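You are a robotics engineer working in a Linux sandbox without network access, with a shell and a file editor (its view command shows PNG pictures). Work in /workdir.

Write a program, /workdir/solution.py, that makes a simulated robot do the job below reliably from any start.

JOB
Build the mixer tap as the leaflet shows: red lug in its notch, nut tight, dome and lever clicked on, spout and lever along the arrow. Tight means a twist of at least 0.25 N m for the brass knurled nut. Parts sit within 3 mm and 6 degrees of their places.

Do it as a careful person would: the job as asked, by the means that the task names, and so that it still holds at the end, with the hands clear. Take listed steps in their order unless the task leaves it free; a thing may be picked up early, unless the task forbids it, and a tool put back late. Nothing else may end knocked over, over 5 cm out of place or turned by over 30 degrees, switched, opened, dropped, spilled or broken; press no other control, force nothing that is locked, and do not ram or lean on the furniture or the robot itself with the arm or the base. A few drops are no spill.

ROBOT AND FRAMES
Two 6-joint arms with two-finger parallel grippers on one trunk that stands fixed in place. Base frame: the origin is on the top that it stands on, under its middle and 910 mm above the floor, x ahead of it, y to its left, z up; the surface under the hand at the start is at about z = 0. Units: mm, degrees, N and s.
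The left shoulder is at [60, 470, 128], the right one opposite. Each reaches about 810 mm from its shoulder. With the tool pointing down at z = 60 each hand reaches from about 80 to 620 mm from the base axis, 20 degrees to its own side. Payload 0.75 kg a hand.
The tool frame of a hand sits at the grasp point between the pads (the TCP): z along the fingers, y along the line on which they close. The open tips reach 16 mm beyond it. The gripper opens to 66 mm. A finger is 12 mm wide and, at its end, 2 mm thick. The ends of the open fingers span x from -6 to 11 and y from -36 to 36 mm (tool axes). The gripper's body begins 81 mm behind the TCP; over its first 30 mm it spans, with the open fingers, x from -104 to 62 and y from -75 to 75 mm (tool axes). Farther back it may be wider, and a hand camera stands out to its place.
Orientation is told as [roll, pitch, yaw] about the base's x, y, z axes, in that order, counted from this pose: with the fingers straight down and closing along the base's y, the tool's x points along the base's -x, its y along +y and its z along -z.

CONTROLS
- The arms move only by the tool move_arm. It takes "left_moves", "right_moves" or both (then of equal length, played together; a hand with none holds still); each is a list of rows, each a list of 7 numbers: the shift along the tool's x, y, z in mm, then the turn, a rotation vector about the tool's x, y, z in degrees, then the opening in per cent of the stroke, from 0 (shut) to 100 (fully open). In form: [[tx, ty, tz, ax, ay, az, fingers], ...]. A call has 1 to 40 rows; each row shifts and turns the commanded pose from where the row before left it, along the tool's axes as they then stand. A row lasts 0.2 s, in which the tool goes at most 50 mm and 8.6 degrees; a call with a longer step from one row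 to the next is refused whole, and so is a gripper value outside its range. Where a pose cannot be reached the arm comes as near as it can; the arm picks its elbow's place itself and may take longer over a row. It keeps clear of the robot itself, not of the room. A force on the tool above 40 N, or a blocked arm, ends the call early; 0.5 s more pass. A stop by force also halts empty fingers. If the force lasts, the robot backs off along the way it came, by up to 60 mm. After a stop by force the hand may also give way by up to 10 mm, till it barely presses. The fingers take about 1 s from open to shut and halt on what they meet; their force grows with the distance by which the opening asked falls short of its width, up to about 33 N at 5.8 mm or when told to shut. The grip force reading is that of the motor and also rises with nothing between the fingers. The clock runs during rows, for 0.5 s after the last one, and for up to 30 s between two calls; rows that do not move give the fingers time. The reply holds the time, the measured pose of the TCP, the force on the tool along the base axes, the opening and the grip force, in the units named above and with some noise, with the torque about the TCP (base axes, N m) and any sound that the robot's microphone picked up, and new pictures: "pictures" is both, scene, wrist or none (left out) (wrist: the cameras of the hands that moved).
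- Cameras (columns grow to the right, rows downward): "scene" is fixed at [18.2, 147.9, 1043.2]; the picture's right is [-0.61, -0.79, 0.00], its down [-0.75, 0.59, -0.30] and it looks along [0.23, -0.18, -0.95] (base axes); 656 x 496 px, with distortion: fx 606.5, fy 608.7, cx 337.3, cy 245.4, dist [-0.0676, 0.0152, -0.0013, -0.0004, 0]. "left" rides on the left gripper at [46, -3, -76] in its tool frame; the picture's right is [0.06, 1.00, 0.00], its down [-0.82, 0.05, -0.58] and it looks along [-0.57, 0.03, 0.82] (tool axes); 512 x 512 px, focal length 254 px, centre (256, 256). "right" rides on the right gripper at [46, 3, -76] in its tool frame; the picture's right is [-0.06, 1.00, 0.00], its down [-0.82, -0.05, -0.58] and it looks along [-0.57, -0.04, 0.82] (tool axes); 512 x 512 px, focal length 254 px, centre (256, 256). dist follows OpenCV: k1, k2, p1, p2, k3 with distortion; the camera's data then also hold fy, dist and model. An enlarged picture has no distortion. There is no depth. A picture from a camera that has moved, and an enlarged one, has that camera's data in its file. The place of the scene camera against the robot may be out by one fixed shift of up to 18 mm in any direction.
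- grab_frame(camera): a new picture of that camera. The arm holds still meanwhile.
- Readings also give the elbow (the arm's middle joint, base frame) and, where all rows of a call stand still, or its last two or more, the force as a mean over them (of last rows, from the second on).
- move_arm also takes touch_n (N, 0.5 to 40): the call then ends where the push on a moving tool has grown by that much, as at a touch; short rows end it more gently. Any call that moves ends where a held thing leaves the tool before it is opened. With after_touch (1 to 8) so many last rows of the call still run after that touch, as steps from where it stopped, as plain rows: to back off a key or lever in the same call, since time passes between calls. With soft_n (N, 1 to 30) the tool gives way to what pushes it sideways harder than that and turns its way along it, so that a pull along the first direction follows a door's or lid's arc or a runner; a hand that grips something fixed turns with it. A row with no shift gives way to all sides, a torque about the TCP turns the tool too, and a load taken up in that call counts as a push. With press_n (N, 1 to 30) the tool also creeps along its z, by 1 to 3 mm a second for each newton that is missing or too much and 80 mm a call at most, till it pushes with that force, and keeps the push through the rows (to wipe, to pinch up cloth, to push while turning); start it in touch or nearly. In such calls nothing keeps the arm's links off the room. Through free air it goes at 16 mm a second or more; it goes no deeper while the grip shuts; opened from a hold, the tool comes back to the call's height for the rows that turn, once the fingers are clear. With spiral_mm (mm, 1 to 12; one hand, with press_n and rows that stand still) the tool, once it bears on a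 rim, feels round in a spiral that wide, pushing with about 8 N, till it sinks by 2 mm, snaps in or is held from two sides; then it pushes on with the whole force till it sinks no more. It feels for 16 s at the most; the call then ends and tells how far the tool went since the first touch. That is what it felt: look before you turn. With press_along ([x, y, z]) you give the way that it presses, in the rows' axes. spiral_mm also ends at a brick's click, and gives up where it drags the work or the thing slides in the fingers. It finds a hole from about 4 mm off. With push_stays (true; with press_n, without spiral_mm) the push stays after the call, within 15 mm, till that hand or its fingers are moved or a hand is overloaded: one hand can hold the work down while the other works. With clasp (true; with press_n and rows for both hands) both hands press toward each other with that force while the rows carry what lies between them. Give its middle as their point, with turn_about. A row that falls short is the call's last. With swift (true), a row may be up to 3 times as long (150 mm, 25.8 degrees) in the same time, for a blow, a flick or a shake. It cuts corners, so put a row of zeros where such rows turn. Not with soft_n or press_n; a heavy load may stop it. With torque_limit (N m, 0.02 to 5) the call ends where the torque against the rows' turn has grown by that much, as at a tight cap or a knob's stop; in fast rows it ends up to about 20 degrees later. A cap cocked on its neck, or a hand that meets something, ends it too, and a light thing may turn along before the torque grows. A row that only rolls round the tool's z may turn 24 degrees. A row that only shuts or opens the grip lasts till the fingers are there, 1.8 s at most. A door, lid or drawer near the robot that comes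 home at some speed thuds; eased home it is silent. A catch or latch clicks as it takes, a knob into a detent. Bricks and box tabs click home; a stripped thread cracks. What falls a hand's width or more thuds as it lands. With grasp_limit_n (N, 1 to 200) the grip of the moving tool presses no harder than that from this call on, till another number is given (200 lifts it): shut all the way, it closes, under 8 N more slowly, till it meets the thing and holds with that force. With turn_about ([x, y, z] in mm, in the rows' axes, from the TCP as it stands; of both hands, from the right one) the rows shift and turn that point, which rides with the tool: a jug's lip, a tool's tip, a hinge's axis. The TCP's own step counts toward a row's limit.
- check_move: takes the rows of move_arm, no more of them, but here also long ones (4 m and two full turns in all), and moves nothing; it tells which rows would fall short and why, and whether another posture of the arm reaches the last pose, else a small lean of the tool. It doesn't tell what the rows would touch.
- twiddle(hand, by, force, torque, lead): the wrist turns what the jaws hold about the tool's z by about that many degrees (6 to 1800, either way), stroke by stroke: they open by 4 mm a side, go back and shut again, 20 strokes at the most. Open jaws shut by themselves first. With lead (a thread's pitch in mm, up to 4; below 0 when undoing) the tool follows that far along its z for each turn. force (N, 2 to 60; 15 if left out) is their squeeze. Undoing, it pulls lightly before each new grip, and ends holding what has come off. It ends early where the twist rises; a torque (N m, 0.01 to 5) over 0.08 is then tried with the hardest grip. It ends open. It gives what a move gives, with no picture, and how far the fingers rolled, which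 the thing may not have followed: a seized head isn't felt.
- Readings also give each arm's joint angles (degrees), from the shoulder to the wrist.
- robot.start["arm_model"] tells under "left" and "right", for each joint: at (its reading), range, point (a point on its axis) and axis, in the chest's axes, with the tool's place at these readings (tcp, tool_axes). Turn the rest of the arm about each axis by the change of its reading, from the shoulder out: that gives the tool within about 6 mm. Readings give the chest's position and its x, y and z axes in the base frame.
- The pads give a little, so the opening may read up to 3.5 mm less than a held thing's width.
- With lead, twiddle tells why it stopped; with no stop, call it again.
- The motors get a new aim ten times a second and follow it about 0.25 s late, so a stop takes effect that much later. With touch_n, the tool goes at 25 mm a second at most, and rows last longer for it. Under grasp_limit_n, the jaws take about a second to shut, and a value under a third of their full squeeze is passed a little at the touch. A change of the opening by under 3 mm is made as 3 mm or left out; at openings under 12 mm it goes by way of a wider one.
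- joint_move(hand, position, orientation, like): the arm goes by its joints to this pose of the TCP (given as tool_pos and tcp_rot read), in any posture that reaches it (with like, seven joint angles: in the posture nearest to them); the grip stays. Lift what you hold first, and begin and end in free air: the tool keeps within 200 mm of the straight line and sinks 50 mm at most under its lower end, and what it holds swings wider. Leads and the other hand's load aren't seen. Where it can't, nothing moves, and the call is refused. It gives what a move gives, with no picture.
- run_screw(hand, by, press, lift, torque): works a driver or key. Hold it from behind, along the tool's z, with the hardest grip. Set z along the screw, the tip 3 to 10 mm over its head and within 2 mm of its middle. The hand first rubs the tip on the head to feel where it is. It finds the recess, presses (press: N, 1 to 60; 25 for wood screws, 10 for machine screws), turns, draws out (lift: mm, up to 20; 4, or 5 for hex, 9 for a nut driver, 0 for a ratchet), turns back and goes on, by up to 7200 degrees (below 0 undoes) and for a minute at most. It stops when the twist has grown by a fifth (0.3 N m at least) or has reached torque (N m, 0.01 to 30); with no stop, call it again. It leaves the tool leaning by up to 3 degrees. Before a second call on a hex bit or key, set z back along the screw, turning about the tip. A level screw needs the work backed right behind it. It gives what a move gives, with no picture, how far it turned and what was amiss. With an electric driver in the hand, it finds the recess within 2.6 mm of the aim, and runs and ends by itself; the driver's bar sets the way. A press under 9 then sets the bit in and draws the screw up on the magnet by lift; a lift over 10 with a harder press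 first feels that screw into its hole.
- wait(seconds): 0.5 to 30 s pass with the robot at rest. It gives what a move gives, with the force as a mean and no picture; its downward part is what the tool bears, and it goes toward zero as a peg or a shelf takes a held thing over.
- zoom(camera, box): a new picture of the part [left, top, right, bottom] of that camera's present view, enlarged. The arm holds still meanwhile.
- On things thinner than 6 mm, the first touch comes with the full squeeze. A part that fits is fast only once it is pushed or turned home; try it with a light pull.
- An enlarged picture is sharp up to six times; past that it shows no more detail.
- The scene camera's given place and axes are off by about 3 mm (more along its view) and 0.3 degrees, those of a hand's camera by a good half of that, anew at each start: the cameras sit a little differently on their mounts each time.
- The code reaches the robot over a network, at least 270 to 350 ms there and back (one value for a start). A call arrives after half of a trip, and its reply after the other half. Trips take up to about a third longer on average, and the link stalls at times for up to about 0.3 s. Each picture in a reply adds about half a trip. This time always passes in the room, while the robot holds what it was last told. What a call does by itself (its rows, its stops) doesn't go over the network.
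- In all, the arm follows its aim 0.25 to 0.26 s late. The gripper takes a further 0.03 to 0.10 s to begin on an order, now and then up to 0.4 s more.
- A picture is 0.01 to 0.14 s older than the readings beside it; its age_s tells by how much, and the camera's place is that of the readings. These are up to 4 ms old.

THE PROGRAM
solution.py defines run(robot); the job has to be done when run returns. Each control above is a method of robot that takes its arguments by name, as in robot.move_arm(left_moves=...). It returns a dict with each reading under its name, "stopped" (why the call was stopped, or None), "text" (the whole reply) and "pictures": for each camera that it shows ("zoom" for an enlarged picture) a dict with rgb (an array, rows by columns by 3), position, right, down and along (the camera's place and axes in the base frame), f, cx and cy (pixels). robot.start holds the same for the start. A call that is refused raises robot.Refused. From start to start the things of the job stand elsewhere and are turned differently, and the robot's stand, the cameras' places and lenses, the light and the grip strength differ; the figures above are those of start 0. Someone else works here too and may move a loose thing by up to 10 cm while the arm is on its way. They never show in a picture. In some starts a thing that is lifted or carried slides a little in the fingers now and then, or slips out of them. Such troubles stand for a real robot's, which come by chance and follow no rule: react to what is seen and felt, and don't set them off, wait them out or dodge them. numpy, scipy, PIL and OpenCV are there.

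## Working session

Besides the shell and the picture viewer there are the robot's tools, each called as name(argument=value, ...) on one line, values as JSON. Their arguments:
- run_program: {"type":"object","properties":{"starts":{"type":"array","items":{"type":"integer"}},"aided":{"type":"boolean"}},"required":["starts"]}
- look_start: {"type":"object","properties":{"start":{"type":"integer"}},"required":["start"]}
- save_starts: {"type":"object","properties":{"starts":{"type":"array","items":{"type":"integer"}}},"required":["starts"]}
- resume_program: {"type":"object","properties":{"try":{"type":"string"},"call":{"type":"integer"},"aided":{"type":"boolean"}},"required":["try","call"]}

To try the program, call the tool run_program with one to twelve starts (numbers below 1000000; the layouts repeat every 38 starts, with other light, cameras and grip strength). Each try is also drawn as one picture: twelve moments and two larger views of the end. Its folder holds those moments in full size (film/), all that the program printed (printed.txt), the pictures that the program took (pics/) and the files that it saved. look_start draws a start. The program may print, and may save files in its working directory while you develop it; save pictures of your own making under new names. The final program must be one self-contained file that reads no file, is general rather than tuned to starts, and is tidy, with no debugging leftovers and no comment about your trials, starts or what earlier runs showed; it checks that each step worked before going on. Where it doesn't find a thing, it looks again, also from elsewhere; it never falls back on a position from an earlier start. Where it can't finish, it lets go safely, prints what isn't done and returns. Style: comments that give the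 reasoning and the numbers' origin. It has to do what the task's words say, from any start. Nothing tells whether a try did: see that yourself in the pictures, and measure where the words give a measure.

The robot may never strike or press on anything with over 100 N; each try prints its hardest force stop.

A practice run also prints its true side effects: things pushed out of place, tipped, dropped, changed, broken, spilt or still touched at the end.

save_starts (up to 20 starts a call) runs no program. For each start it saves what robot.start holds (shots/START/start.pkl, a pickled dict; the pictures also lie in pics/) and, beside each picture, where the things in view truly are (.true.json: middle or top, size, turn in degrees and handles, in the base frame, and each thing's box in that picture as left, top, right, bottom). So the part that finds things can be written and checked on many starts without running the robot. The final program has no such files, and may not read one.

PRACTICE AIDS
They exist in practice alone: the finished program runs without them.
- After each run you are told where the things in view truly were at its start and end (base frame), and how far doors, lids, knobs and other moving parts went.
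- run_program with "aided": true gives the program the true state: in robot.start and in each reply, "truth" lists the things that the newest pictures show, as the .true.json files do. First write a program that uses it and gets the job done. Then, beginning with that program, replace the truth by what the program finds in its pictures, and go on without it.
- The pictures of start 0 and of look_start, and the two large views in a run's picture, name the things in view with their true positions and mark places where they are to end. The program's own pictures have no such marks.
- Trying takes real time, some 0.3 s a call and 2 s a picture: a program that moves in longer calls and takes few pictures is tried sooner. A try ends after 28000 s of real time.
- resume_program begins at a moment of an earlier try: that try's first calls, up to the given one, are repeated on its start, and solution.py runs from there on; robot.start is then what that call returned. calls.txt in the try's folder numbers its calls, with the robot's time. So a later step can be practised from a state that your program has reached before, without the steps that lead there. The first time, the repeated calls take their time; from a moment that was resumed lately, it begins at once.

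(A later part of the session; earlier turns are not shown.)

View /workdir/v/ov0.png

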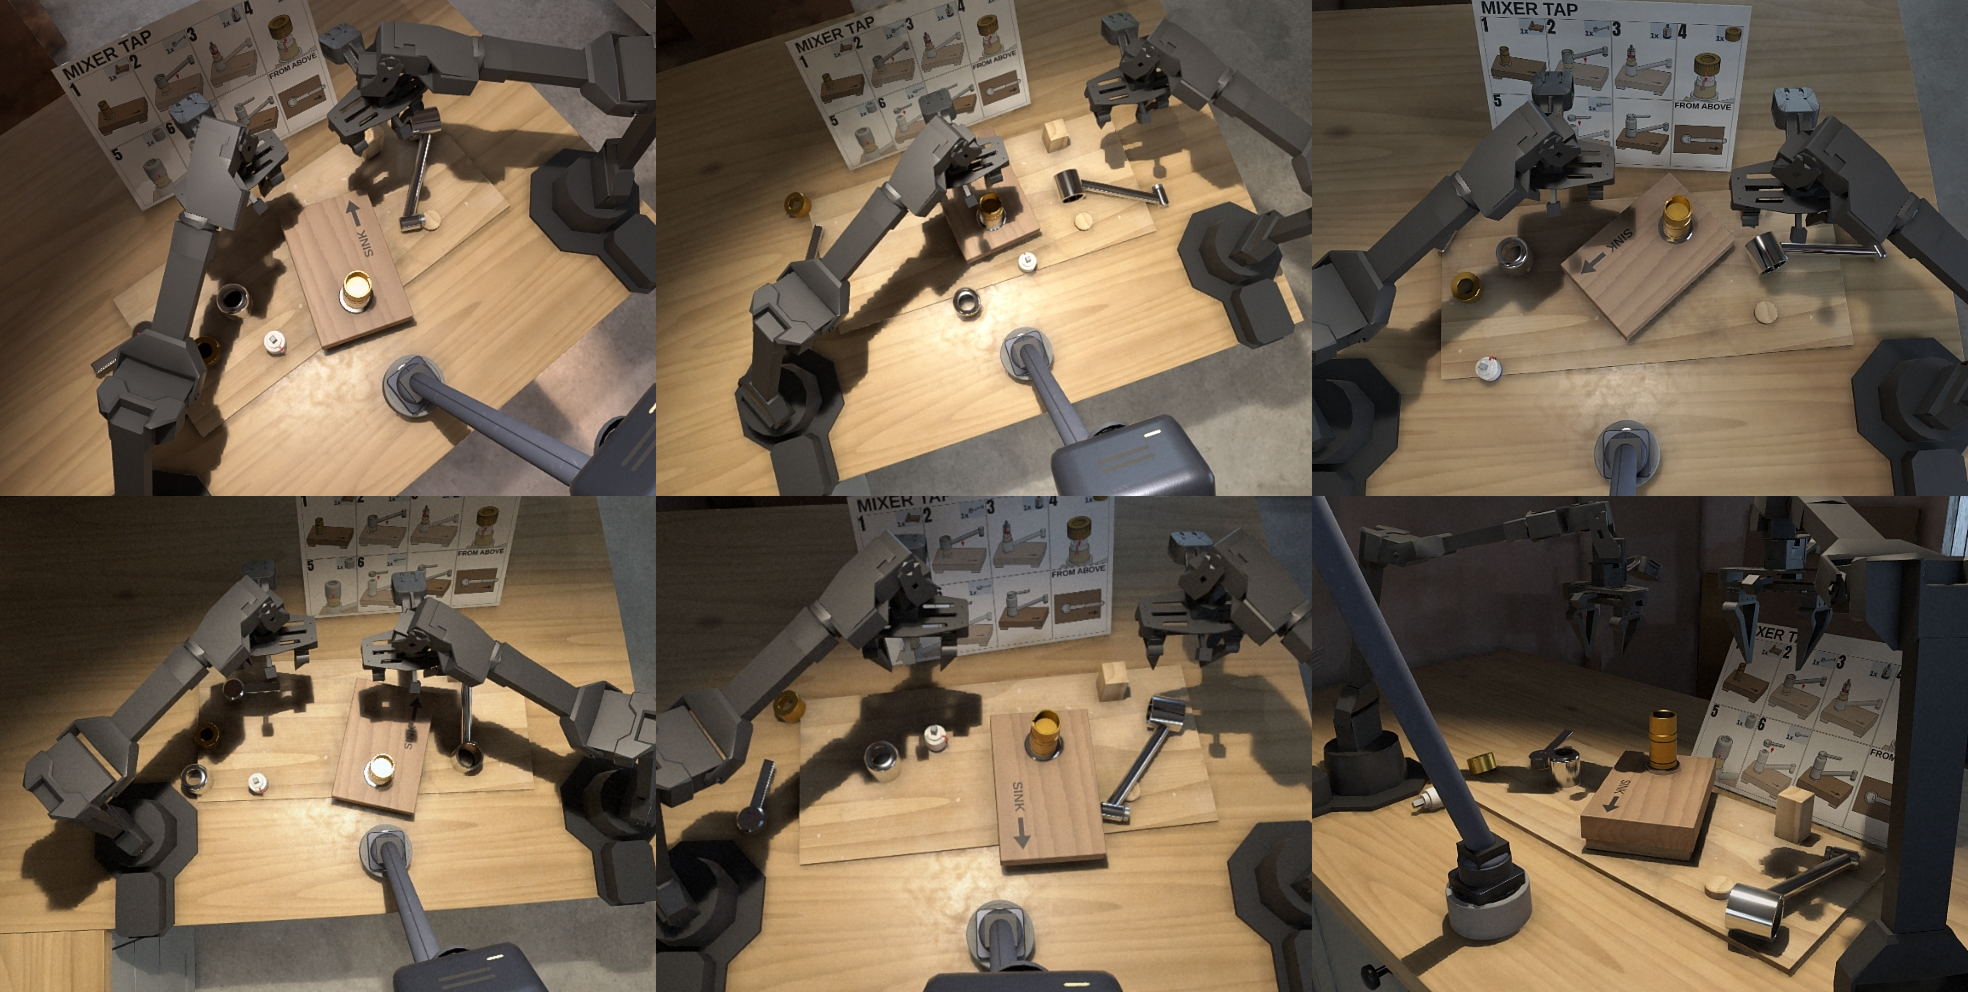

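```bash
cd /workdir && cat > dev/tab.py <<'E'
import json,pickle,numpy as np
N=['tap body block','swivel spout','tap cartridge','brass knurled nut','chrome dome cover','tap lever','tap parts board','tap leaflet']
for s in range(40):
    T={}
    for c in ('scene','left','right'):
        for t in json.load(open(f'shots/{s}/pics/000_{c}.true.json'))['things']:
            T[t['name']]=t
    d=pickle.load(open(f'shots/{s}/start.pkl','rb'))
    o=f'{s:2d} '
    for n in N:
        if n in T:
            t=T[n];c=t['centre']
            o+=f"{c[0]:.0f},{c[1]:.0f},{c[2]:.0f} y{t['yaw']:.0f}"+(f" t{t['tilt']}" if t['tilt'] else '')+' | '
        else: o+='- | '
    p=d['pictures']['scene']
    print(o,'cam',p['position'].round().astype(int).tolist(),round(p['f']),p['rgb'].shape[:2], 'sh',d['arm_model']['left']['point'][1], d['chest position'][2])
E
python3 dev/tab.py
```

```text
 0 226,-31,84 y-19 | 295,-255,34 y154 t90 | 195,138,42 y-85 | 258,241,23 y177 | 295,152,36 y71 | 344,345,28 y91 | 289,-15,40 y-91 | 612,-30,133 y-98 |  cam [18, 148, 1043] 606 (496, 656) sh [60.0, 470.0, 0.0] 127.9
 1 330,-11,84 y6 | 256,-276,27 y-92 t90 | 170,-59,42 y93 | 435,355,19 y-5 t12 | 132,79,33 y-169 t13 | 322,352,19 y-34 | 296,0,40 y-90 | 589,30,133 y-86 |  cam [-12, 60, 1082] 539 (496, 656) sh [60.0, 470.0, 0.0] 127.8
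 2 311,-44,84 y130 | 315,-331,25 y-67 t90 | 137,216,42 y67 | 272,260,23 y-61 | 321,180,36 y-168 | 388,283,28 y156 | 285,-31,40 y-87 | 587,4,133 y-95 |  cam [9, -37, 1039] 637 (496, 656) sh [60.0, 470.0, 0.0] 128.0
 3 202,-11,84 y-16 | 255,-177,67 y-1 | 143,239,42 y-71 | 248,340,23 y142 | 159,359,36 y-164 | 340,247,28 y-93 | 255,23,40 y-91 | 598,-81,133 y-89 |  cam [-16, 100, 1081] 542 (496, 656) sh [60.0, 470.0, 0.0] 127.9
 4 226,-80,84 y-178 | 273,-244,33 y168 t90 | 318,94,42 y-14 | 393,350,19 y-12 t13 | 279,181,36 y-86 | 230,386,19 y-17 | 288,-14,40 y-86 | 595,-3,133 y-82 |  cam [-98, 10, 996] 637 (496, 656) sh [60.0, 470.0, 0.0] 127.9
 5 308,5,84 y-151 | 272,-270,30 y16 t90 | 94,307,16 y-93 t90 | 227,360,22 y-127 t21 | 299,209,36 y-89 | 350,305,28 y16 | 296,14,40 y-89 | 567,-132,133 y-91 |  cam [-332, -561, 472] 616 (496, 656) sh [60.0, 470.0, 0.0] 128.1
 6 218,26,84 y-23 | 307,-290,30 y174 t90 | 226,185,42 y-92 | 197,324,23 y-85 | 104,329,33 y-121 t13 | 343,255,28 y64 | 251,-2,40 y-90 | 566,-10,133 y-91 |  cam [-10, 328, 1038] 447 (496, 656) sh [60.0, 470.0, 0.0] 128.0
 7 256,0,84 y-90 | 238,-264,29 y-141 t90 | 78,126,18 y94 t90 | 279,294,23 y-169 | 301,195,36 y-90 | 222,376,19 y171 | 296,0,40 y-90 | 611,-32,133 y-82 |  cam [37, -263, 1006] 506 (496, 656) sh [60.0, 470.0, 0.0] 128.0
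 8 291,25,84 y3 | 289,-304,26 y99 t86 | 192,220,42 y84 | 278,250,23 y39 | 178,-105,36 y5 | 271,335,14 y1 t30 | 263,-28,40 y-97 | 604,-84,133 y-86 |  cam [-6, -163, 1042] 562 (496, 656) sh [60.0, 470.0, 0.0] 127.9
 9 223,34,84 y-173 | 302,-253,30 y100 t90 | 156,369,33 y48 | 265,341,20 y81 t16 | 161,240,36 y-16 | 433,285,28 y35 | 271,-12,40 y-94 | 603,-72,133 y-95 |  cam [-510, -1329, 779] 637 (496, 656) sh [60.0, 470.0, 0.0] 128.1
10 277,-82,84 y61 | 230,-308,30 y-14 t90 | 184,117,42 y-111 | 223,298,19 y-91 t13 | 283,111,36 y89 | 338,367,19 y121 | 296,-62,40 y-90 | 597,-79,133 y-102 |  cam [31, -24, 1056] 615 (496, 656) sh [60.0, 470.0, 0.0] 127.9
11 226,-52,84 y38 | 326,-283,30 y28 t90 | - | 242,372,14 y-128 | 339,138,36 y-15 | 363,397,19 y64 | 290,-26,40 y-92 | 599,81,133 y-81 |  cam [40, -820, 482] 609 (496, 656) sh [60.0, 470.0, 0.0] 128.1
12 201,4,84 y-92 | 285,-242,30 y-13 t90 | 58,135,16 y-100 t90 | 279,269,23 y134 | 280,171,36 y179 | 352,294,28 y87 | 241,2,40 y-92 | 555,12,133 y-83 |  cam [-323, 505, 648] 637 (496, 656) sh [60.0, 470.0, 0.0] 127.9
13 297,7,84 y-18 | 289,-200,67 y-2 | 281,172,42 y44 | 297,290,23 y-3 | 163,291,36 y82 | 437,307,28 y-64 | 291,0,40 y-92 | 589,-48,133 y-93 |  cam [79, 236, 1034] 447 (496, 656) sh [60.0, 470.0, 0.0] 128.0
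14 290,28,84 y-180 | 325,-190,30 y119 t90 | 174,222,42 y-89 | 335,261,23 y-65 | 153,359,32 y-68 t11 | 451,281,28 y-16 | 293,12,40 y-91 | - |  cam [28, -143, 1130] 468 (496, 656) sh [60.0, 470.0, 0.0] 128.0
15 248,-47,84 y-94 | 248,-325,27 y-103 t90 | 163,149,42 y-100 | 288,210,23 y16 | 139,230,33 y15 t12 | 323,306,13 y-11 t28 | 288,-49,40 y-94 | 606,4,133 y-87 |  cam [-45, -898, 1052] 637 (496, 656) sh [60.0, 470.0, 0.0] 128.0
16 198,45,84 y173 | 273,-266,25 y96 t90 | 258,-106,42 y-14 | 170,261,23 y16 | 242,205,36 y-88 | 336,307,28 y-120 | 245,10,40 y-88 | 564,26,133 y-95 |  cam [-106, 15, 1009] 637 (496, 656) sh [60.0, 470.0, 0.0] 128.0
17 244,-17,84 y-90 | 177,-191,29 y178 t95 | 148,270,42 y-156 | 255,282,23 y-89 | 315,163,36 y-60 | 376,284,28 y19 | 284,-17,40 y-90 | 563,-12,133 y-90 |  cam [52, -240, 953] 503 (496, 656) sh [60.0, 470.0, 0.0] 127.9
18 208,-57,84 y-139 | 260,-262,30 y88 t90 | 143,357,33 y178 | 265,335,20 y74 t15 | 296,171,36 y-97 | 427,308,15 y-28 t34 | 266,-22,40 y-97 | 599,-57,133 y-92 |  cam [45, -206, 1010] 539 (496, 656) sh [60.0, 470.0, 0.0] 128.0
19 209,8,84 y99 | 301,-172,67 y1 | 167,293,42 y-89 | 206,375,21 y10 t19 | 210,206,36 y-9 | 440,337,28 y-32 | 293,28,40 y-89 | 592,-66,133 y-80 |  cam [-212, -1077, 1265] 637 (496, 656) sh [60.0, 470.0, 0.0] 128.0
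20 244,-78,84 y-25 | 290,-338,25 y-50 t90 | 142,128,42 y135 | 274,362,14 y69 | 280,152,36 y-92 | 391,364,19 y173 | 268,-43,40 y-92 | 584,-124,133 y-84 |  cam [-43, 105, 1101] 496 (496, 656) sh [60.0, 470.0, 0.0] 128.1
21 246,-13,84 y-89 | 326,-229,30 y89 t90 | 188,145,42 y-91 | 220,347,19 y98 t12 | 142,261,36 y-180 | 384,366,12 y127 t25 | 286,-13,40 y-89 | 594,-21,133 y-81 |  cam [20, 12, 1067] 538 (496, 656) sh [60.0, 470.0, 0.0] 128.0
22 190,35,84 y8 | 209,-270,25 y101 t90 | 84,210,18 y84 t90 | 356,352,19 y0 t13 | 289,195,36 y-98 | 228,328,28 y48 | 256,3,40 y-98 | 609,24,133 y-102 |  cam [-898, -797, 1023] 637 (496, 656) sh [60.0, 470.0, 0.0] 128.1
23 292,-2,84 y-176 | 296,-246,30 y74 t90 | 167,163,42 y-90 | 288,287,23 y59 | 251,153,36 y126 | 392,213,28 y-93 | 308,2,40 y-90 | 596,54,133 y-96 |  cam [61, -179, 1002] 611 (496, 656) sh [60.0, 470.0, 0.0] 127.9
24 284,-35,84 y-81 | 345,-298,29 y100 t86 | 136,67,33 y-81 | 209,280,23 y-94 | 230,160,36 y-97 | 393,352,19 y-43 | 308,-41,40 y-89 | 601,-69,133 y-97 |  cam [-18, 188, 1049] 562 (496, 656) sh [60.0, 470.0, 0.0] 127.9
25 188,14,80 y-174 t3 | 293,-228,67 y2 | 138,263,42 y115 | 210,328,19 y-11 t13 | 250,-134,36 y-56 | 349,336,15 y166 t33 | 279,-28,40 y-88 | - |  cam [-60, -24, 1034] 535 (496, 656) sh [60.0, 470.0, 0.0] 128.1
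26 252,-44,84 y-14 | 264,-287,30 y19 t90 | 163,171,42 y17 | 306,272,23 y-22 | 273,187,36 y-67 | 426,208,28 y-82 | 290,-13,40 y-91 | 591,25,133 y-84 |  cam [71, 217, 976] 571 (496, 656) sh [60.0, 470.0, 0.0] 128.0
27 233,-72,84 y-177 | 281,-315,25 y118 t90 | 89,291,18 y90 t90 | 255,333,19 y-143 t14 | 181,177,36 y173 | 340,240,28 y9 | 265,-26,40 y-94 | 599,-95,133 y-87 |  cam [-269, 633, 1141] 637 (496, 656) sh [60.0, 470.0, 0.0] 127.9
28 284,-44,84 y132 | 295,-244,67 y-2 | 102,210,18 y81 t90 | 274,223,23 y-13 | 310,150,36 y-92 | 372,316,28 y78 | 297,-44,40 y-92 | 617,-44,133 y-87 |  cam [105, 108, 1019] 522 (496, 656) sh [60.0, 470.0, 0.0] 128.1
29 295,-18,84 y139 | 317,-294,35 y161 t90 | 460,385,18 y-8 t90 | 219,248,23 y114 | 339,181,36 y-5 | 335,293,28 y-79 | 304,-17,40 y-91 | 612,-17,133 y-94 |  cam [88, 22, 1078] 637 (496, 656) sh [60.0, 470.0, 0.0] 127.9
30 306,-3,84 y-10 | 318,-284,26 y-70 t90 | 284,168,42 y-177 | 262,331,23 y-123 | 130,313,34 y-32 t18 | 390,257,28 y127 | 289,2,40 y-89 | 605,-50,133 y-101 |  cam [-29, -283, 1078] 560 (496, 656) sh [60.0, 470.0, 0.0] 128.0
31 292,-16,84 y-83 | 288,-200,67 y-3 | 191,295,42 y-118 | 289,340,23 y-110 | 326,202,36 y151 | 433,295,28 y54 | 291,0,40 y-93 | 610,-28,133 y-95 |  cam [-96, 184, 1283] 637 (496, 656) sh [60.0, 470.0, 0.0] 128.0
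32 253,-28,84 y-88 | 266,-275,30 y117 t90 | 82,76,19 y92 t90 | 226,282,23 y-178 | 290,169,36 y-88 | 392,251,28 y75 | 293,-26,40 y-88 | 598,-102,133 y-83 |  cam [-79, -642, 1176] 637 (496, 656) sh [60.0, 470.0, 0.0] 128.0
33 194,-76,80 y-177 t3 | 245,-226,30 y22 t90 | 147,50,42 y-70 | 240,372,14 y-27 | 304,101,36 y155 | 411,373,13 y90 t20 | 290,-12,40 y-91 | 595,-11,133 y-101 |  cam [73, -24, 1053] 529 (496, 656) sh [60.0, 470.0, 0.0] 127.9
34 227,10,84 y11 | 189,-205,33 y155 t90 | 163,177,42 y-68 | 214,297,23 y72 | 233,201,36 y-89 | 356,312,28 y63 | 252,17,40 y-90 | 536,-100,133 y-93 |  cam [-232, -753, 987] 637 (496, 656) sh [60.0, 470.0, 0.0] 127.9
35 276,19,84 y146 | 189,-194,32 y-171 t90 | 193,196,42 y-66 | 218,357,22 y90 t22 | 284,205,36 y-91 | 365,345,28 y-4 | 275,10,40 y-91 | 600,99,133 y-97 |  cam [38, -132, 991] 459 (496, 656) sh [60.0, 470.0, 0.0] 128.1
36 220,-11,84 y-28 | 312,-289,27 y-50 t90 | 172,167,42 y-72 | 295,366,14 y43 | 140,307,33 y49 t14 | 422,312,31 y-124 t14 | 288,-11,40 y-93 | 596,-94,133 y-90 |  cam [54, -1, 1118] 578 (496, 656) sh [60.0, 470.0, 0.0] 128.0
37 220,-35,84 y-111 | 314,-338,25 y-58 t90 | 169,213,42 y56 | 354,234,23 y114 | 311,156,36 y-93 | 232,437,19 y144 | 294,-38,40 y-93 | 586,20,133 y-94 |  cam [-38, 30, 1136] 637 (496, 656) sh [60.0, 470.0, 0.0] 127.9
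38 226,-31,84 y-19 | 295,-255,34 y154 t90 | 195,138,42 y-85 | 258,241,23 y177 | 295,152,36 y71 | 344,345,28 y91 | 289,-15,40 y-91 | 612,-30,133 y-98 |  cam [79, 214, 1046] 611 (496, 656) sh [60.0, 470.0, 0.0] 128.2
39 330,-11,84 y6 | 256,-276,27 y-92 t90 | 170,-59,42 y93 | 435,355,19 y-5 t12 | 132,79,33 y-169 t13 | 322,352,19 y-34 | 296,0,40 y-90 | 589,30,133 y-86 |  cam [-81, 6, 1064] 637 (496, 656) sh [60.0, 470.0, 0.0] 128.0
```

View /workdir/v/ov6.png

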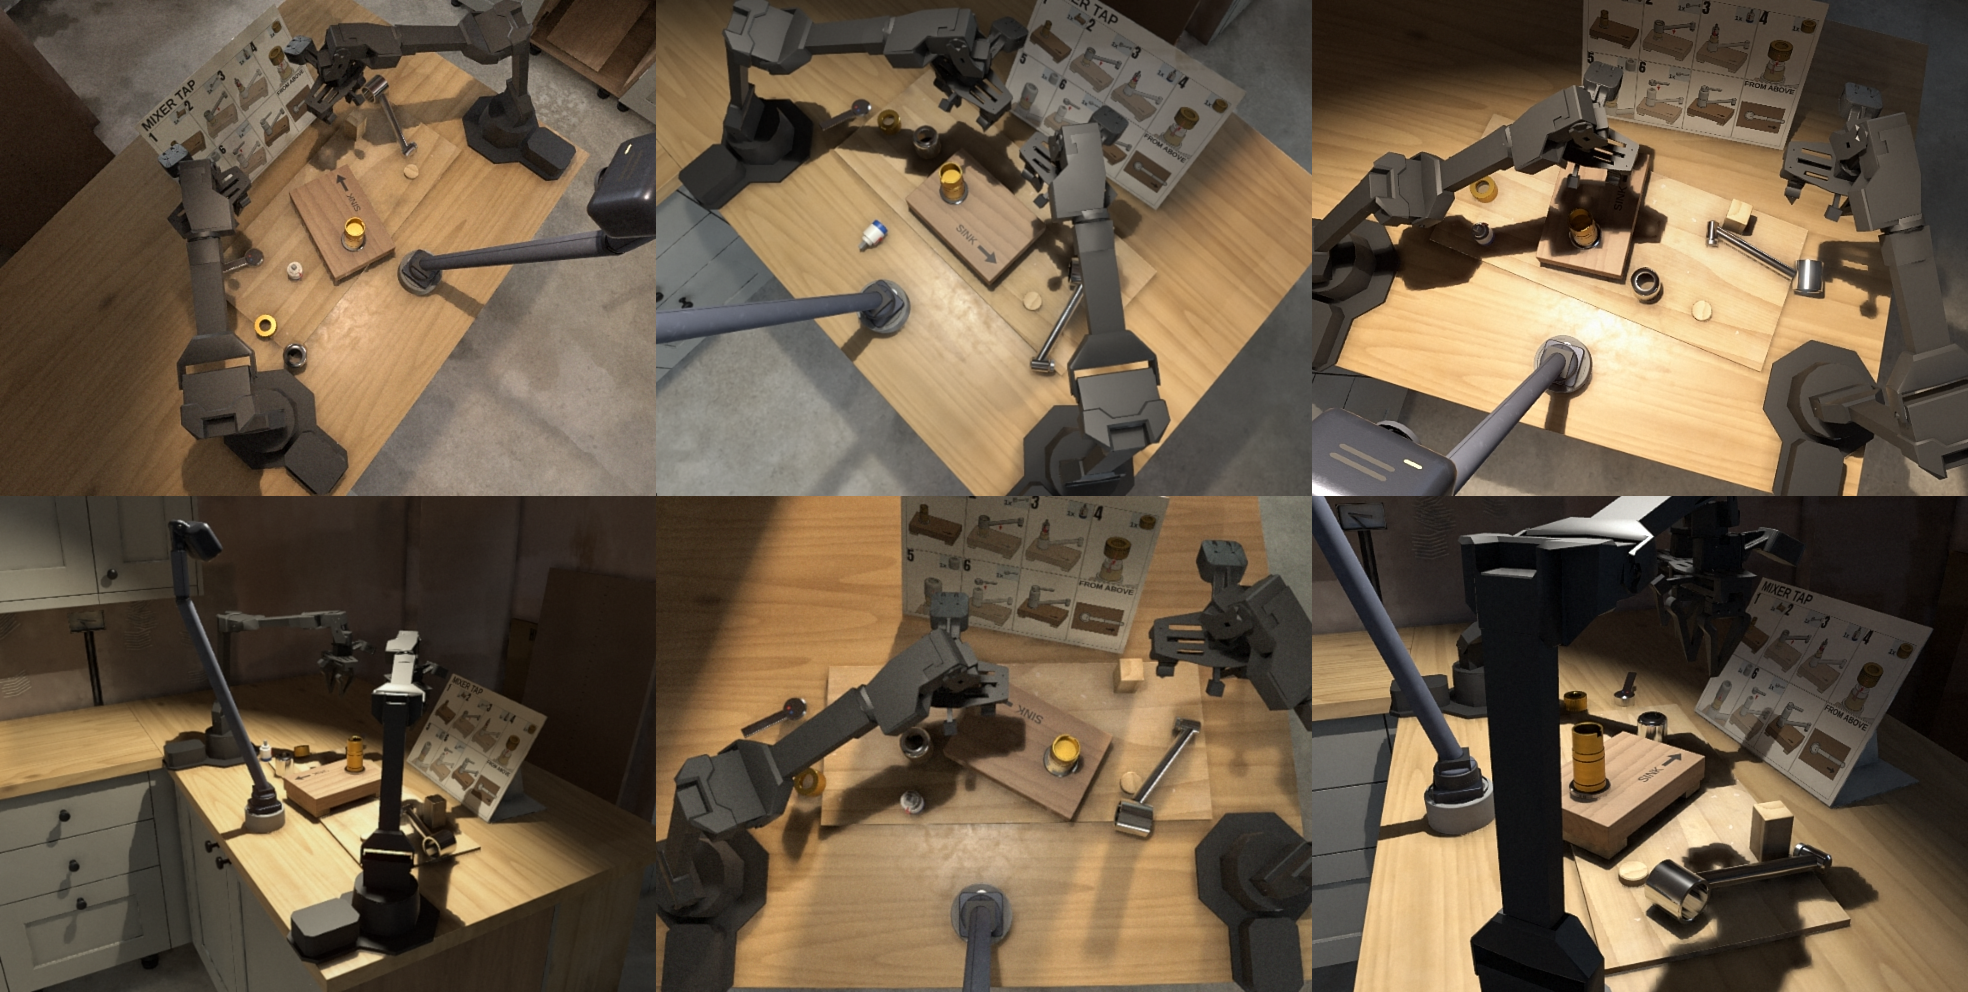

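```bash
cd /workdir && cat > solution.py <<'E'
import numpy as np, pickle
from PIL import Image
from scipy.spatial.transform import Rotation as Rot
R0=np.diag([-1.,1,-1])
def pose(r,h):
    return np.array(r[h+'_tool_pos']), Rot.from_euler('xyz',r[h+'_tcp_rot'],degrees=True).as_matrix()@R0
def rows(p0,Ra,p1,Rb,g,step=30,ang=6):
    rv=Rot.from_matrix(Ra.T@Rb).as_rotvec(degrees=True)
    n=int(max(1,np.ceil(np.linalg.norm(p1-p0)/step),np.ceil(np.linalg.norm(rv)/ang)))
    out=[];R=Ra
    for i in range(n):
        out.append([*(R.T@(p1-p0)/n),*(rv/n),g]); R=R@Rot.from_rotvec(rv/n,degrees=True).as_matrix()
    return [[float(x) for x in r] for r in out]
def run(robot):
    r=robot.start
    print([a for a in dir(robot) if not a.startswith('_')])
    print(r.keys())
    p,R=pose(r,'left')
    z=robot.zoom(camera='left',box=[0,200,340,512])
    print(z['text']); print({k:v for k,v in z['pictures']['zoom'].items() if k!='rgb'},z['pictures']['zoom']['rgb'].shape)
    print(robot.check_move(left_moves=[[0,100,0,0,0,0,100]]))
    # clear the view
    pr,Rr=pose(r,'right')
    r=robot.move_arm(left_moves=rows(p,R,np.array([300,330,300.]),R0,100))
    print(r['text'])
    r=robot.move_arm(right_moves=rows(pr,Rr,np.array([300,-400,300.]),R0,100),pictures='both')
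    print(r['text'])
    print(r.get('truth'))
    for b in ([60,0,220,140],[180,0,340,140],[100,90,260,215],[200,40,340,160]):
        robot.zoom(camera='scene',box=b)
    robot.zoom(camera='scene',box=[315,250,395,330])
    robot.zoom(camera='scene',box=[240,300,320,380])
    robot.zoom(camera='scene',box=[370,90,470,250])
E
```

```text
(no output)
```

run_program(starts=[0], aided=true)

```text
start 0: the program ran to its end; ended at 11 s after 11 calls; force stops 0; side effects: none; picture: runs/004_start0/film.png
truly, at the start (base frame, mm): tap body block middle [226.0, -31.0, 84.0], turned -19.0 degrees; tap cartridge middle [195.0, 138.0, 42.0], turned -85.0 degrees; swivel spout middle [295.0, -255.0, 34.0], turned 154.0 degrees; brass knurled nut middle [258.0, 241.0, 23.0], turned 177.0 degrees; chrome dome cover middle [295.0, 152.0, 36.0], turned 71.0 degrees; tap lever middle [344.0, 345.0, 28.0], turned 91.0 degrees; tap parts board middle [289.0, -15.0, 40.0], turned -91.0 degrees; tap leaflet middle [612.0, -30.0, 133.0], turned -98.0 degrees
truly, at the end (base frame, mm): tap body block middle [226.0, -31.0, 84.0], turned -19.0 degrees; tap cartridge middle [195.0, 138.0, 42.0], turned -85.0 degrees; swivel spout middle [295.0, -255.0, 34.0], turned 154.0 degrees; brass knurled nut middle [258.0, 241.0, 23.0], turned 177.0 degrees; chrome dome cover middle [295.0, 152.0, 36.0], turned 71.0 degrees; tap lever middle [344.0, 345.0, 28.0], turned 91.0 degrees
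0, 'foot_top_z': [0.0, 79.0]}, {'name': 'tap leaflet', 'centre': [612.0, -30.0, 133.0], 'size': [420.0, 193.0, 265.0], 'yaw': -98.0, 'tilt': 0, 'foot_top_z': [0.0, 265.0]}], 'pictures': {}}
time_s: 3.8
left_tool_pos: [301.8, 329.3, 299.5]
left_tcp_rot: [-0.5, 0.0, 0.1]
left_force: [3.5, -1.7, 1.8]
left_wrist_torque: [0.0, -0.09, 0.03]
left_finger_gap: 66.1
left_grip_force: 0.0
left_joint angles: [29.8, -13.8, 0.0, 91.2, 0.5, 102.4, 30.0]
left_elbow: [48.1, 477.0, 433.9]
right_tool_pos: [315.2, -158.1, 254.0]
right_tcp_rot: [-0.6, 0.6, 0.3]
right_force: [-0.3, -0.3, -0.5]
right_wrist_torque: [0.09, -0.07, 0.01]
right_finger_gap: 66.1
right_grip_force: 0.1
right_joint angles: [50.7, 9.6, 0.0, 72.8, 0.1, 98.5, 50.4]
right_elbow: [129.0, -386.1, 413.9]
left joints allow a turn about the tool's z of: [200.0, -140.0]
chest position: [0.1, -0.1, 127.9]
chest axes: [[1.0, 0.0, 0.0], [0.0, 1.0, 0.0], [0.0, 0.0, 1.0]]
time_s: 6.4
left_tool_pos: [301.3, 329.9, 299.4]
left_tcp_rot: [-0.5, 0.0, 0.2]
left_force: [2.5, -1.6, 1.1]
left_wrist_torque: [0.0, -0.08, 0.01]
left_finger_gap: 66.1
left_grip_force: 0.0
left_joint angles: [29.8, -14.0, 0.0, 91.4, 0.5, 102.4, 30.0]
left_elbow: [47.0, 476.9, 434.1]
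right_tool_pos: [301.2, -399.8, 299.7]
right_tcp_rot: [0.4, -0.1, -0.2]
right_force: [2.2, 0.3, 1.3]
right_wrist_torque: [0.01, -0.09, 0.0]
right_finger_gap: 66.1
right_grip_force: 0.0
right_joint angles: [15.9, -19.0, 0.0, 95.9, 0.4, 103.0, 16.1]
right_elbow: [19.8, -481.0, 430.9]
right joints allow a turn about the tool's z of: [160.0, -190.0]
chest position: [0.1, -0.1, 127.9]
chest axes: [[1.0, 0.0, 0.0], [0.0, 1.0, 0.0], [0.0, 0.0, 1.0]]
[{'name': 'tap body block', 'centre': [226.0, -31.0, 84.0], 'size': [240.0, 160.0, 150.0], 'yaw': -19.0, 'tilt': 0, 'foot_top_z': [9.0, 159.0]}, {'name': 'tap cartridge', 'centre': [195.0, 138.0, 42.0], 'size': [35.0, 38.0, 66.0], 'yaw': -85.0, 'tilt': 0, 'foot_top_z': [9.0, 75.0]}, {'name': 'swivel spout', 'centre': [295.0, -255.0, 34.0], 'size': [225.0, 53.0, 116.0], 'yaw': 154.0, 'tilt': 90, 'foot_top_z': [6.0, 63.0]}, {'name': 'brass knurled nut', 'centre': [258.0, 241.0, 23.0], 'size': [47.0, 47.0, 28.0], 'yaw': 177.0, 'tilt': 0, 'foot_top_z': [9.0, 37.0]}, {'name': 'chrome dome cover', 'centre': [295.0, 152.0, 36.0], 'size': [54.0, 54.0, 54.0], 'yaw': 71.0, 'tilt': 0, 'foot_top_z': [9.0, 64.0]}, {'name': 'tap lever', 'centre': [344.0, 345.0, 28.0], 'size': [121.0, 45.0, 38.0], 'yaw': 91.0, 'tilt': 0, 'foot_top_z': [9.0, 47.0]}]
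```

```bash
cd /workdir && ls runs/004_start0 runs/004_start0/* && head -c 3500 runs/004_start0/printed.txt; cat runs/004_start0/calls.txt | cut -c1-200
```

```text
runs/004_start0/calls.txt
runs/004_start0/film.png
runs/004_start0/printed.txt
runs/004_start0/solution.py

runs/004_start0:
calls.txt
film
film.png
pics
printed.txt
solution.py

runs/004_start0/film:
00_0s.png
01_0s.png
02_0s.png
03_6s.png
04_6s.png
05_6s.png
06_6s.png
07_6s.png
08_6s.png
09_11s.png
10_11s.png
11_11s.png

runs/004_start0/pics:
000_left.json
000_left.png
000_right.json
000_right.png
000_scene.json
000_scene.png
001_zoom.json
001_zoom.png
004_right.json
004_right.png
004_scene.json
004_scene.png
005_zoom.json
005_zoom.png
006_zoom.json
006_zoom.png
007_zoom.json
007_zoom.png
008_zoom.json
008_zoom.png
009_zoom.json
009_zoom.png
010_zoom.json
010_zoom.png
011_zoom.json
011_zoom.png
['Refused', 'start']
dict_keys(['stopped', 'text', 'time_s', 'left_tool_pos', 'left_tcp_rot', 'left_force', 'left_wrist_torque', 'left_finger_gap', 'left_grip_force', 'left_joint angles', 'left_elbow', 'right_tool_pos', 'right_tcp_rot', 'right_force', 'right_wrist_torque', 'right_finger_gap', 'right_grip_force', 'right_joint angles', 'right_elbow', 'chest position', 'chest axes', 'truth', 'pictures', 'arm_model'])
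1.51 times; it has an f, cx and cy of its own
{'position': array([301.2,  58.4, 329.5]), 'right': array([-0.0528,  0.9985,  0.0161]), 'down': array([0.8223, 0.0343, 0.568 ]), 'along': array([ 0.5666,  0.0433, -0.8228]), 'f': 382.3, 'cx': 385.5, 'cy': 126.5, 'age_s': 0.023} (512, 512, 3)
{'stopped': None, 'text': 'every row is in reach', 'every row is in reach': '', 'truth': [{'name': 'tap body block', 'centre': [226.0, -31.0, 84.0], 'size': [240.0, 160.0, 150.0], 'yaw': -19.0, 'tilt': 0, 'foot_top_z': [9.0, 159.0]}, {'name': 'tap cartridge', 'centre': [195.0, 138.0, 42.0], 'size': [35.0, 38.0, 66.0], 'yaw': -85.0, 'tilt': 0, 'foot_top_z': [9.0, 75.0]}, {'name': 'swivel spout', 'centre': [295.0, -255.0, 34.0], 'size': [225.0, 53.0, 116.0], 'yaw': 154.0, 'tilt': 90, 'foot_top_z': [6.0, 63.0]}, {'name': 'brass knurled nut', 'centre': [258.0, 241.0, 23.0], 'size': [47.0, 47.0, 28.0], 'yaw': 177.0, 'tilt': 0, 'foot_top_z': [9.0, 37.0]}, {'name': 'chrome dome cover', 'centre': [295.0, 152.0, 36.0], 'size': [54.0, 54.0, 54.0], 'yaw': 71.0, 'tilt': 0, 'foot_top_z': [9.0, 64.0]}, {'name': 'tap lever', 'centre': [344.0, 345.0, 28.0], 'size': [121.0, 45.0, 38.0], 'yaw': 91.0, 'tilt': 0, 'foot_top_z': [9.0, 47.0]}, {'name': 'tap parts board', 'centre': [289.0, -15.0, 40.0], 'size': [680.0, 290.0, 79.0], 'yaw': -91.0, 'tilt': 0, 'foot_top_z': [0.0, 79.0]}, {'name': 'tap leaflet', 'centre': [612.0, -30.0, 133.0], 'size': [420.0, 193.0, 265.0], 'yaw': -98.0, 'tilt': 0, 'foot_top_z': [0.0, 265.0]}], 'pictures': {}}
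time_s: 3.8
left_tool_pos: [301.8, 329.3, 299.5]
left_tcp_rot: [-0.5, 0.0, 0.1]
left_force: [3.5, -1.7, 1.8]
left_wrist_torque: [0.0, -0.09, 0.03]
left_finger_gap: 66.1
left_grip_force: 0.0
left_joint angles: [29.8, -13.8, 0.0, 91.2, 0.5, 102.4, 30.0]
left_elbow: [48.1, 477.0, 433.9]
right_tool_pos: [315.2, -158.1, 254.0]
right_tcp_rot: [-0.6, 0.6, 0.3]
right_force: [-0.3, -0.3, -0.5]
right_wrist_torque: [0.09, -0.07, 0.01]
right_finger_gap: 66.1
right_grip_force: 0.1
right_joint angles: [50.7, 9.6, 0.0, 72.8, 0.1, 98.5, 50.4]
right_elbow: [129.0, -386.1, 413.9]
left joints allow a turn about the tool's z of: [200.0, -140.0]
chest position: [0.1, -0.1, 127.9]
chest axes: [[1.0, 0.0, 0.0], [0.0, 1.0, 0.0], [0.0, 0.0, 1.0]]
time_s: 6.4
left_tool_pos: [301.3, 329.9, 299.4]
left_tcp_rot: [-0.5, 0.0, 0.2]
left_force: [2.5, -1.6, 1.1]
left_wrist_torque: [0.0, -0.08, 0.01]
left_finger_gap: 66.1
left_grip_force: 0.0
left_joint angles: [29.8, -14.0, 0.0, 91.4, 0.5, 102.4, 30.0]
left_elbow: [47.0, 476.9, 434.1]
right_tool_pos: [301.2, -399.8, 299.7]
right_tcp_rot: [0.4, -0.1, -0.2]
right_force: [2.2, 0.3, 1.3]
right_wrist_torque: [0.01, -0.09, 0.0]
right_finger_gap: 66.1
right_grip_force: 0.0
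right_joint angles: [15.9, -19.0, 0.0, 95.9, 0.4, 103.0, 16.1]
right_elbow: [19.8, -481.0, 430.9]
right joints allow a turn about the tool's z of: [160.0, -190.0]
chest position: [0.1, -0.1, 127.9]
chest axes: [[1.0, 0.0, 0.0], [0.0, 1.0, 0.0], [0.0, 0.0, 1.0]]
[{'name': 'tap body block', 'centre': [226.0, -31.0, 84.0], 'size': [240.0, 160.0, 150.0], 'y1 0.2 s zoom
2 0.8 s check_move
3 3.8 s move_arm
4 6.4 s move_arm
5 7.1 s zoom
6 7.7 s zoom
7 8.2 s zoom
8 8.8 s zoom
9 9.3 s zoom
10 9.8 s zoom
11 10.3 s zoom
```

```bash
cd /workdir && cat > dev/mont.py <<'E'
import sys
from PIL import Image, ImageDraw
def mont(files,out,cols=3,size=None):
    ims=[Image.open(f).convert('RGB') for f in files]
    if size: ims=[i.resize((size,int(size*i.height/i.width)),Image.LANCZOS) for i in ims]
    w=max(i.width for i in ims);h=max(i.height for i in ims)
    W=Image.new('RGB',(w*min(cols,len(ims)),h*((len(ims)+cols-1)//cols)))
    for k,(i,f) in enumerate(zip(ims,files)):
        ImageDraw.Draw(i).text((3,3),f.split('/')[-1],fill=(0,255,0))
        W.paste(i,(w*(k%cols),h*(k//cols)))
    W.save(out)
if __name__=='__main__':
    mont(sys.argv[4:],sys.argv[1],int(sys.argv[2]),int(sys.argv[3]) or None)
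E
P=runs/004_start0/pics; python3 dev/mont.py v/a.png 2 0 $P/00[5-8]_zoom.png;  python3 dev/mont.py v/b.png 3 0 $P/009_zoom.png $P/01[01]_zoom.png
```

```text
(no output)
```

View /workdir/v/a.png

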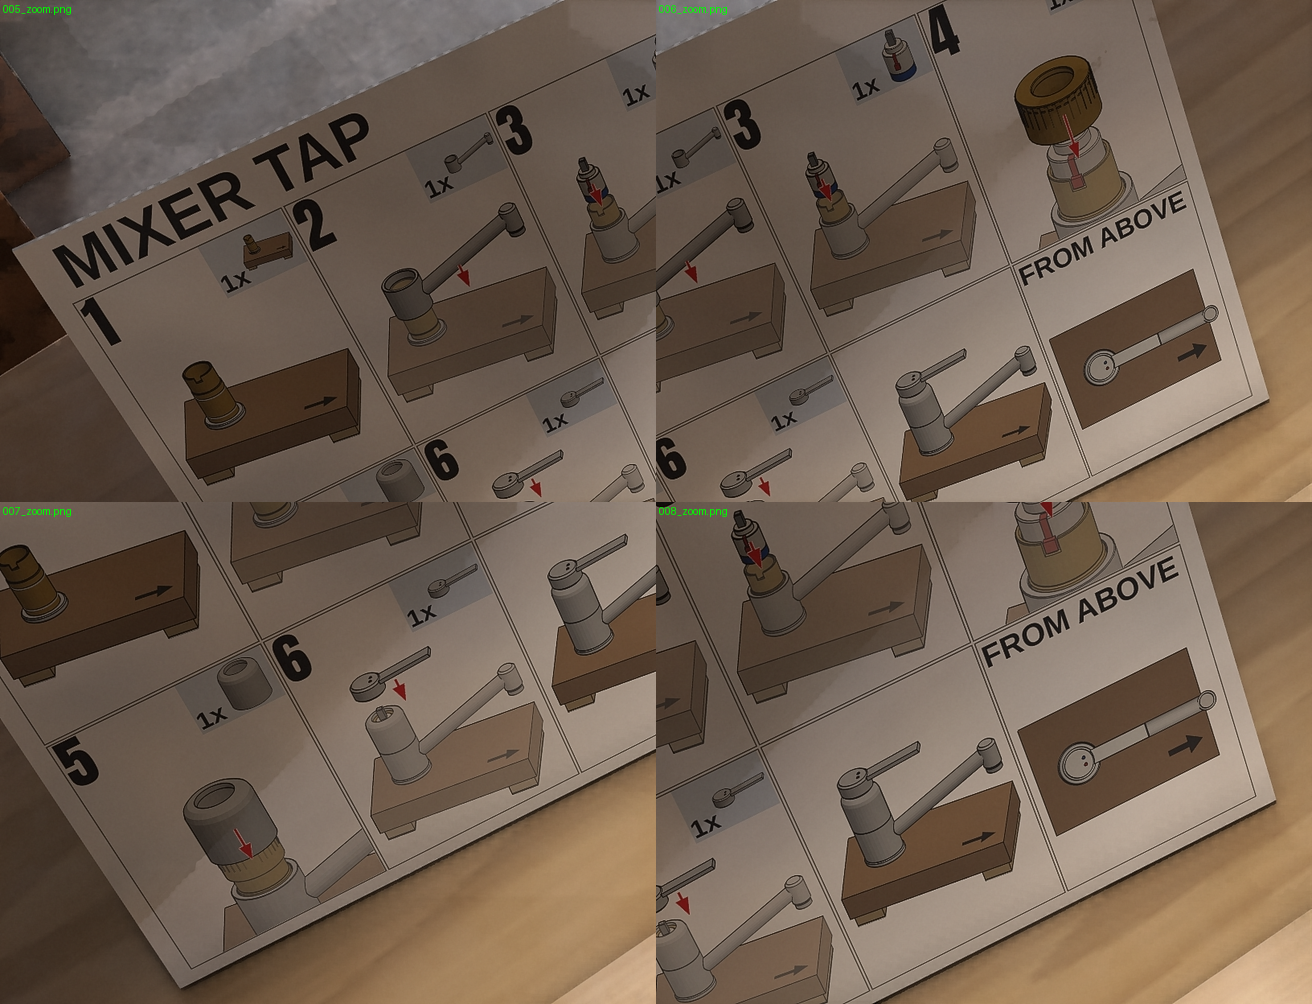

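View /workdir/v/b.png

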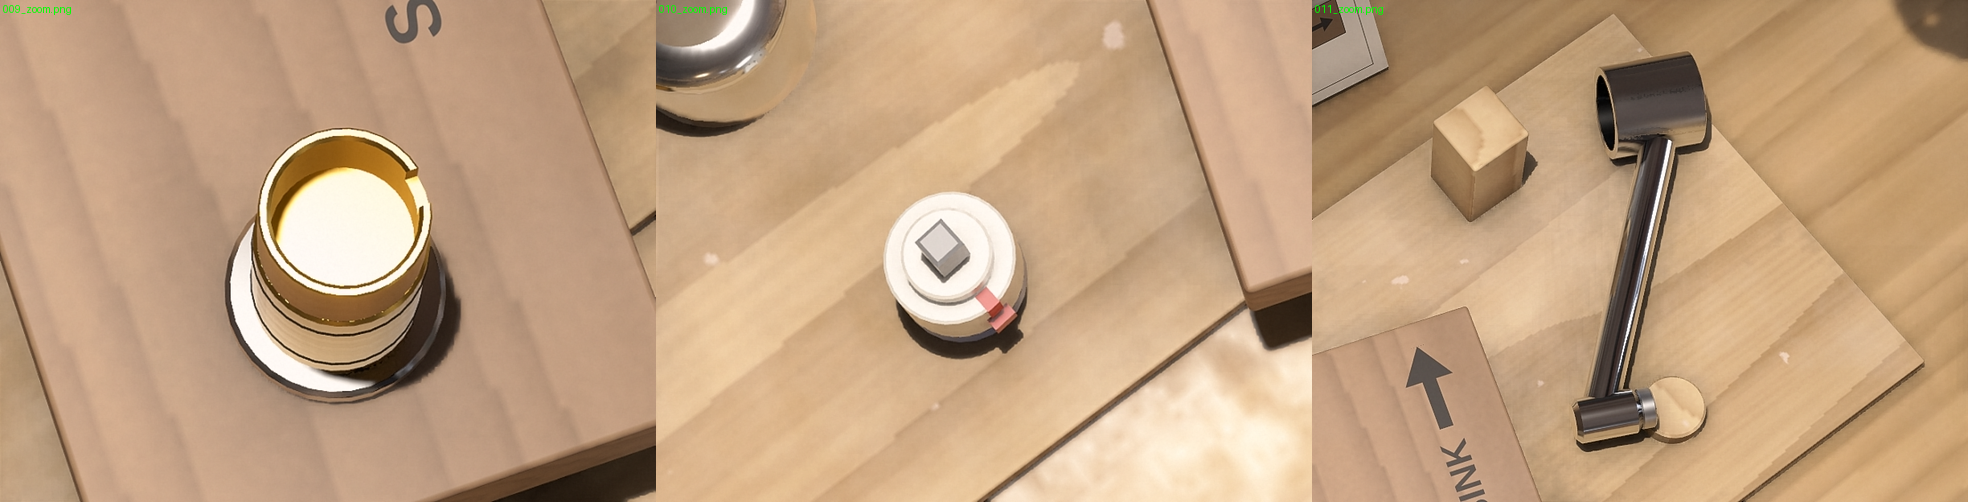

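```bash
cd /workdir && cat > dev/base.py <<'E'
import numpy as np, pickle, json
from scipy.spatial.transform import Rotation as Rot
R0=np.diag([-1.,1,-1])
np.set_printoptions(precision=2,suppress=True,linewidth=160)
def pose(r,h):
    return np.array(r[h+'_tool_pos']), Rot.from_euler('xyz',r[h+'_tcp_rot'],degrees=True).as_matrix()@R0
def rpy(R): return Rot.from_matrix(R@R0).as_euler('xyz',degrees=True)
def E(r,p,y): return Rot.from_euler('xyz',[r,p,y],degrees=True).as_matrix()@R0
def rows(p0,Ra,p1,Rb,g,step=30,ang=6):
    p0=np.array(p0,float);p1=np.array(p1,float)
    rv=Rot.from_matrix(Ra.T@Rb).as_rotvec(degrees=True)
    n=int(max(1,np.ceil(np.linalg.norm(p1-p0)/step),np.ceil(np.linalg.norm(rv)/ang)))
    out=[];R=Ra
    for i in range(n):
        out.append([*(R.T@(p1-p0)/n),*(rv/n),g]); R=R@Rot.from_rotvec(rv/n,degrees=True).as_matrix()
    return [[float(x) for x in r] for r in out]
class A:
    def __init__(s,robot,h):
        s.robot=robot;s.h=h;s.r=robot.start;s.p,s.R=pose(s.r,h);s.g=100
    def go(s,p,R=None,g=None,hold=0,step=30,ang=6,**k):
        R=s.R if R is None else R
        s.g=s.g if g is None else g
        rw=rows(s.p,s.R,p,R,s.g,step,ang)+[[0,0,0,0,0,0,s.g]]*hold
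        s.r=s.robot.move_arm(**{s.h+'_moves':rw},**k)
        s.p,s.R=np.array(p,float),R
        s.show()
        if s.r['stopped']: s.p,s.R=pose(s.r,s.h)
        return s.r
    def show(s,tag=''):
        p,R=pose(s.r,s.h);r=s.r;h=s.h
        print(tag,h,'t',r['time_s'],'cmd',s.p,rpy(s.R),'err',p-s.p,Rot.from_matrix(R@s.R.T).as_rotvec(degrees=True),'F',r[h+'_force'],'T',r[h+'_wrist_torque'],'gap',r[h+'_finger_gap'],r[h+'_grip_force'],'q',r[h+'_joint angles'],r['stopped'])
def proj(pic,P):
    d=np.array(P,float)-pic['position'];z=d@pic['along']
    return np.array([pic['cx']+pic['f']*(d@pic['right'])/z,pic['cy']+pic.get('fy',pic['f'])*(d@pic['down'])/z]).T
def truth(r): return {t['name']:t for t in r['truth']}
E
cat dev/base.py > solution.py; cat >> solution.py <<'E'
def run(robot):
    L=A(robot,'left');Rr=A(robot,'right')
    for i in range(3): L.go(L.p)
    L.go([300,200,250],R0)
    for i in range(3): L.go(L.p)
    for ax in range(3):
        for sg in (1,-1):
            for i in range(8): L.go(L.p+np.eye(3)[ax]*0.7*sg)
    for ax in range(3):
        for sg in (1,-1):
            for i in range(5): L.go(L.p,Rot.from_rotvec(np.eye(3)[ax]*0.5*sg,degrees=True).as_matrix()@L.R)
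    for d in ([30,0,0],[-30,0,0],[0,30,0],[0,-30,0],[0,0,30],[0,0,-30]):
        L.go(L.p+d); L.go(L.p); L.r=robot.wait(seconds=2); L.show('wait')
    print(L.r['text'])
E
```

```text
(no output)
```

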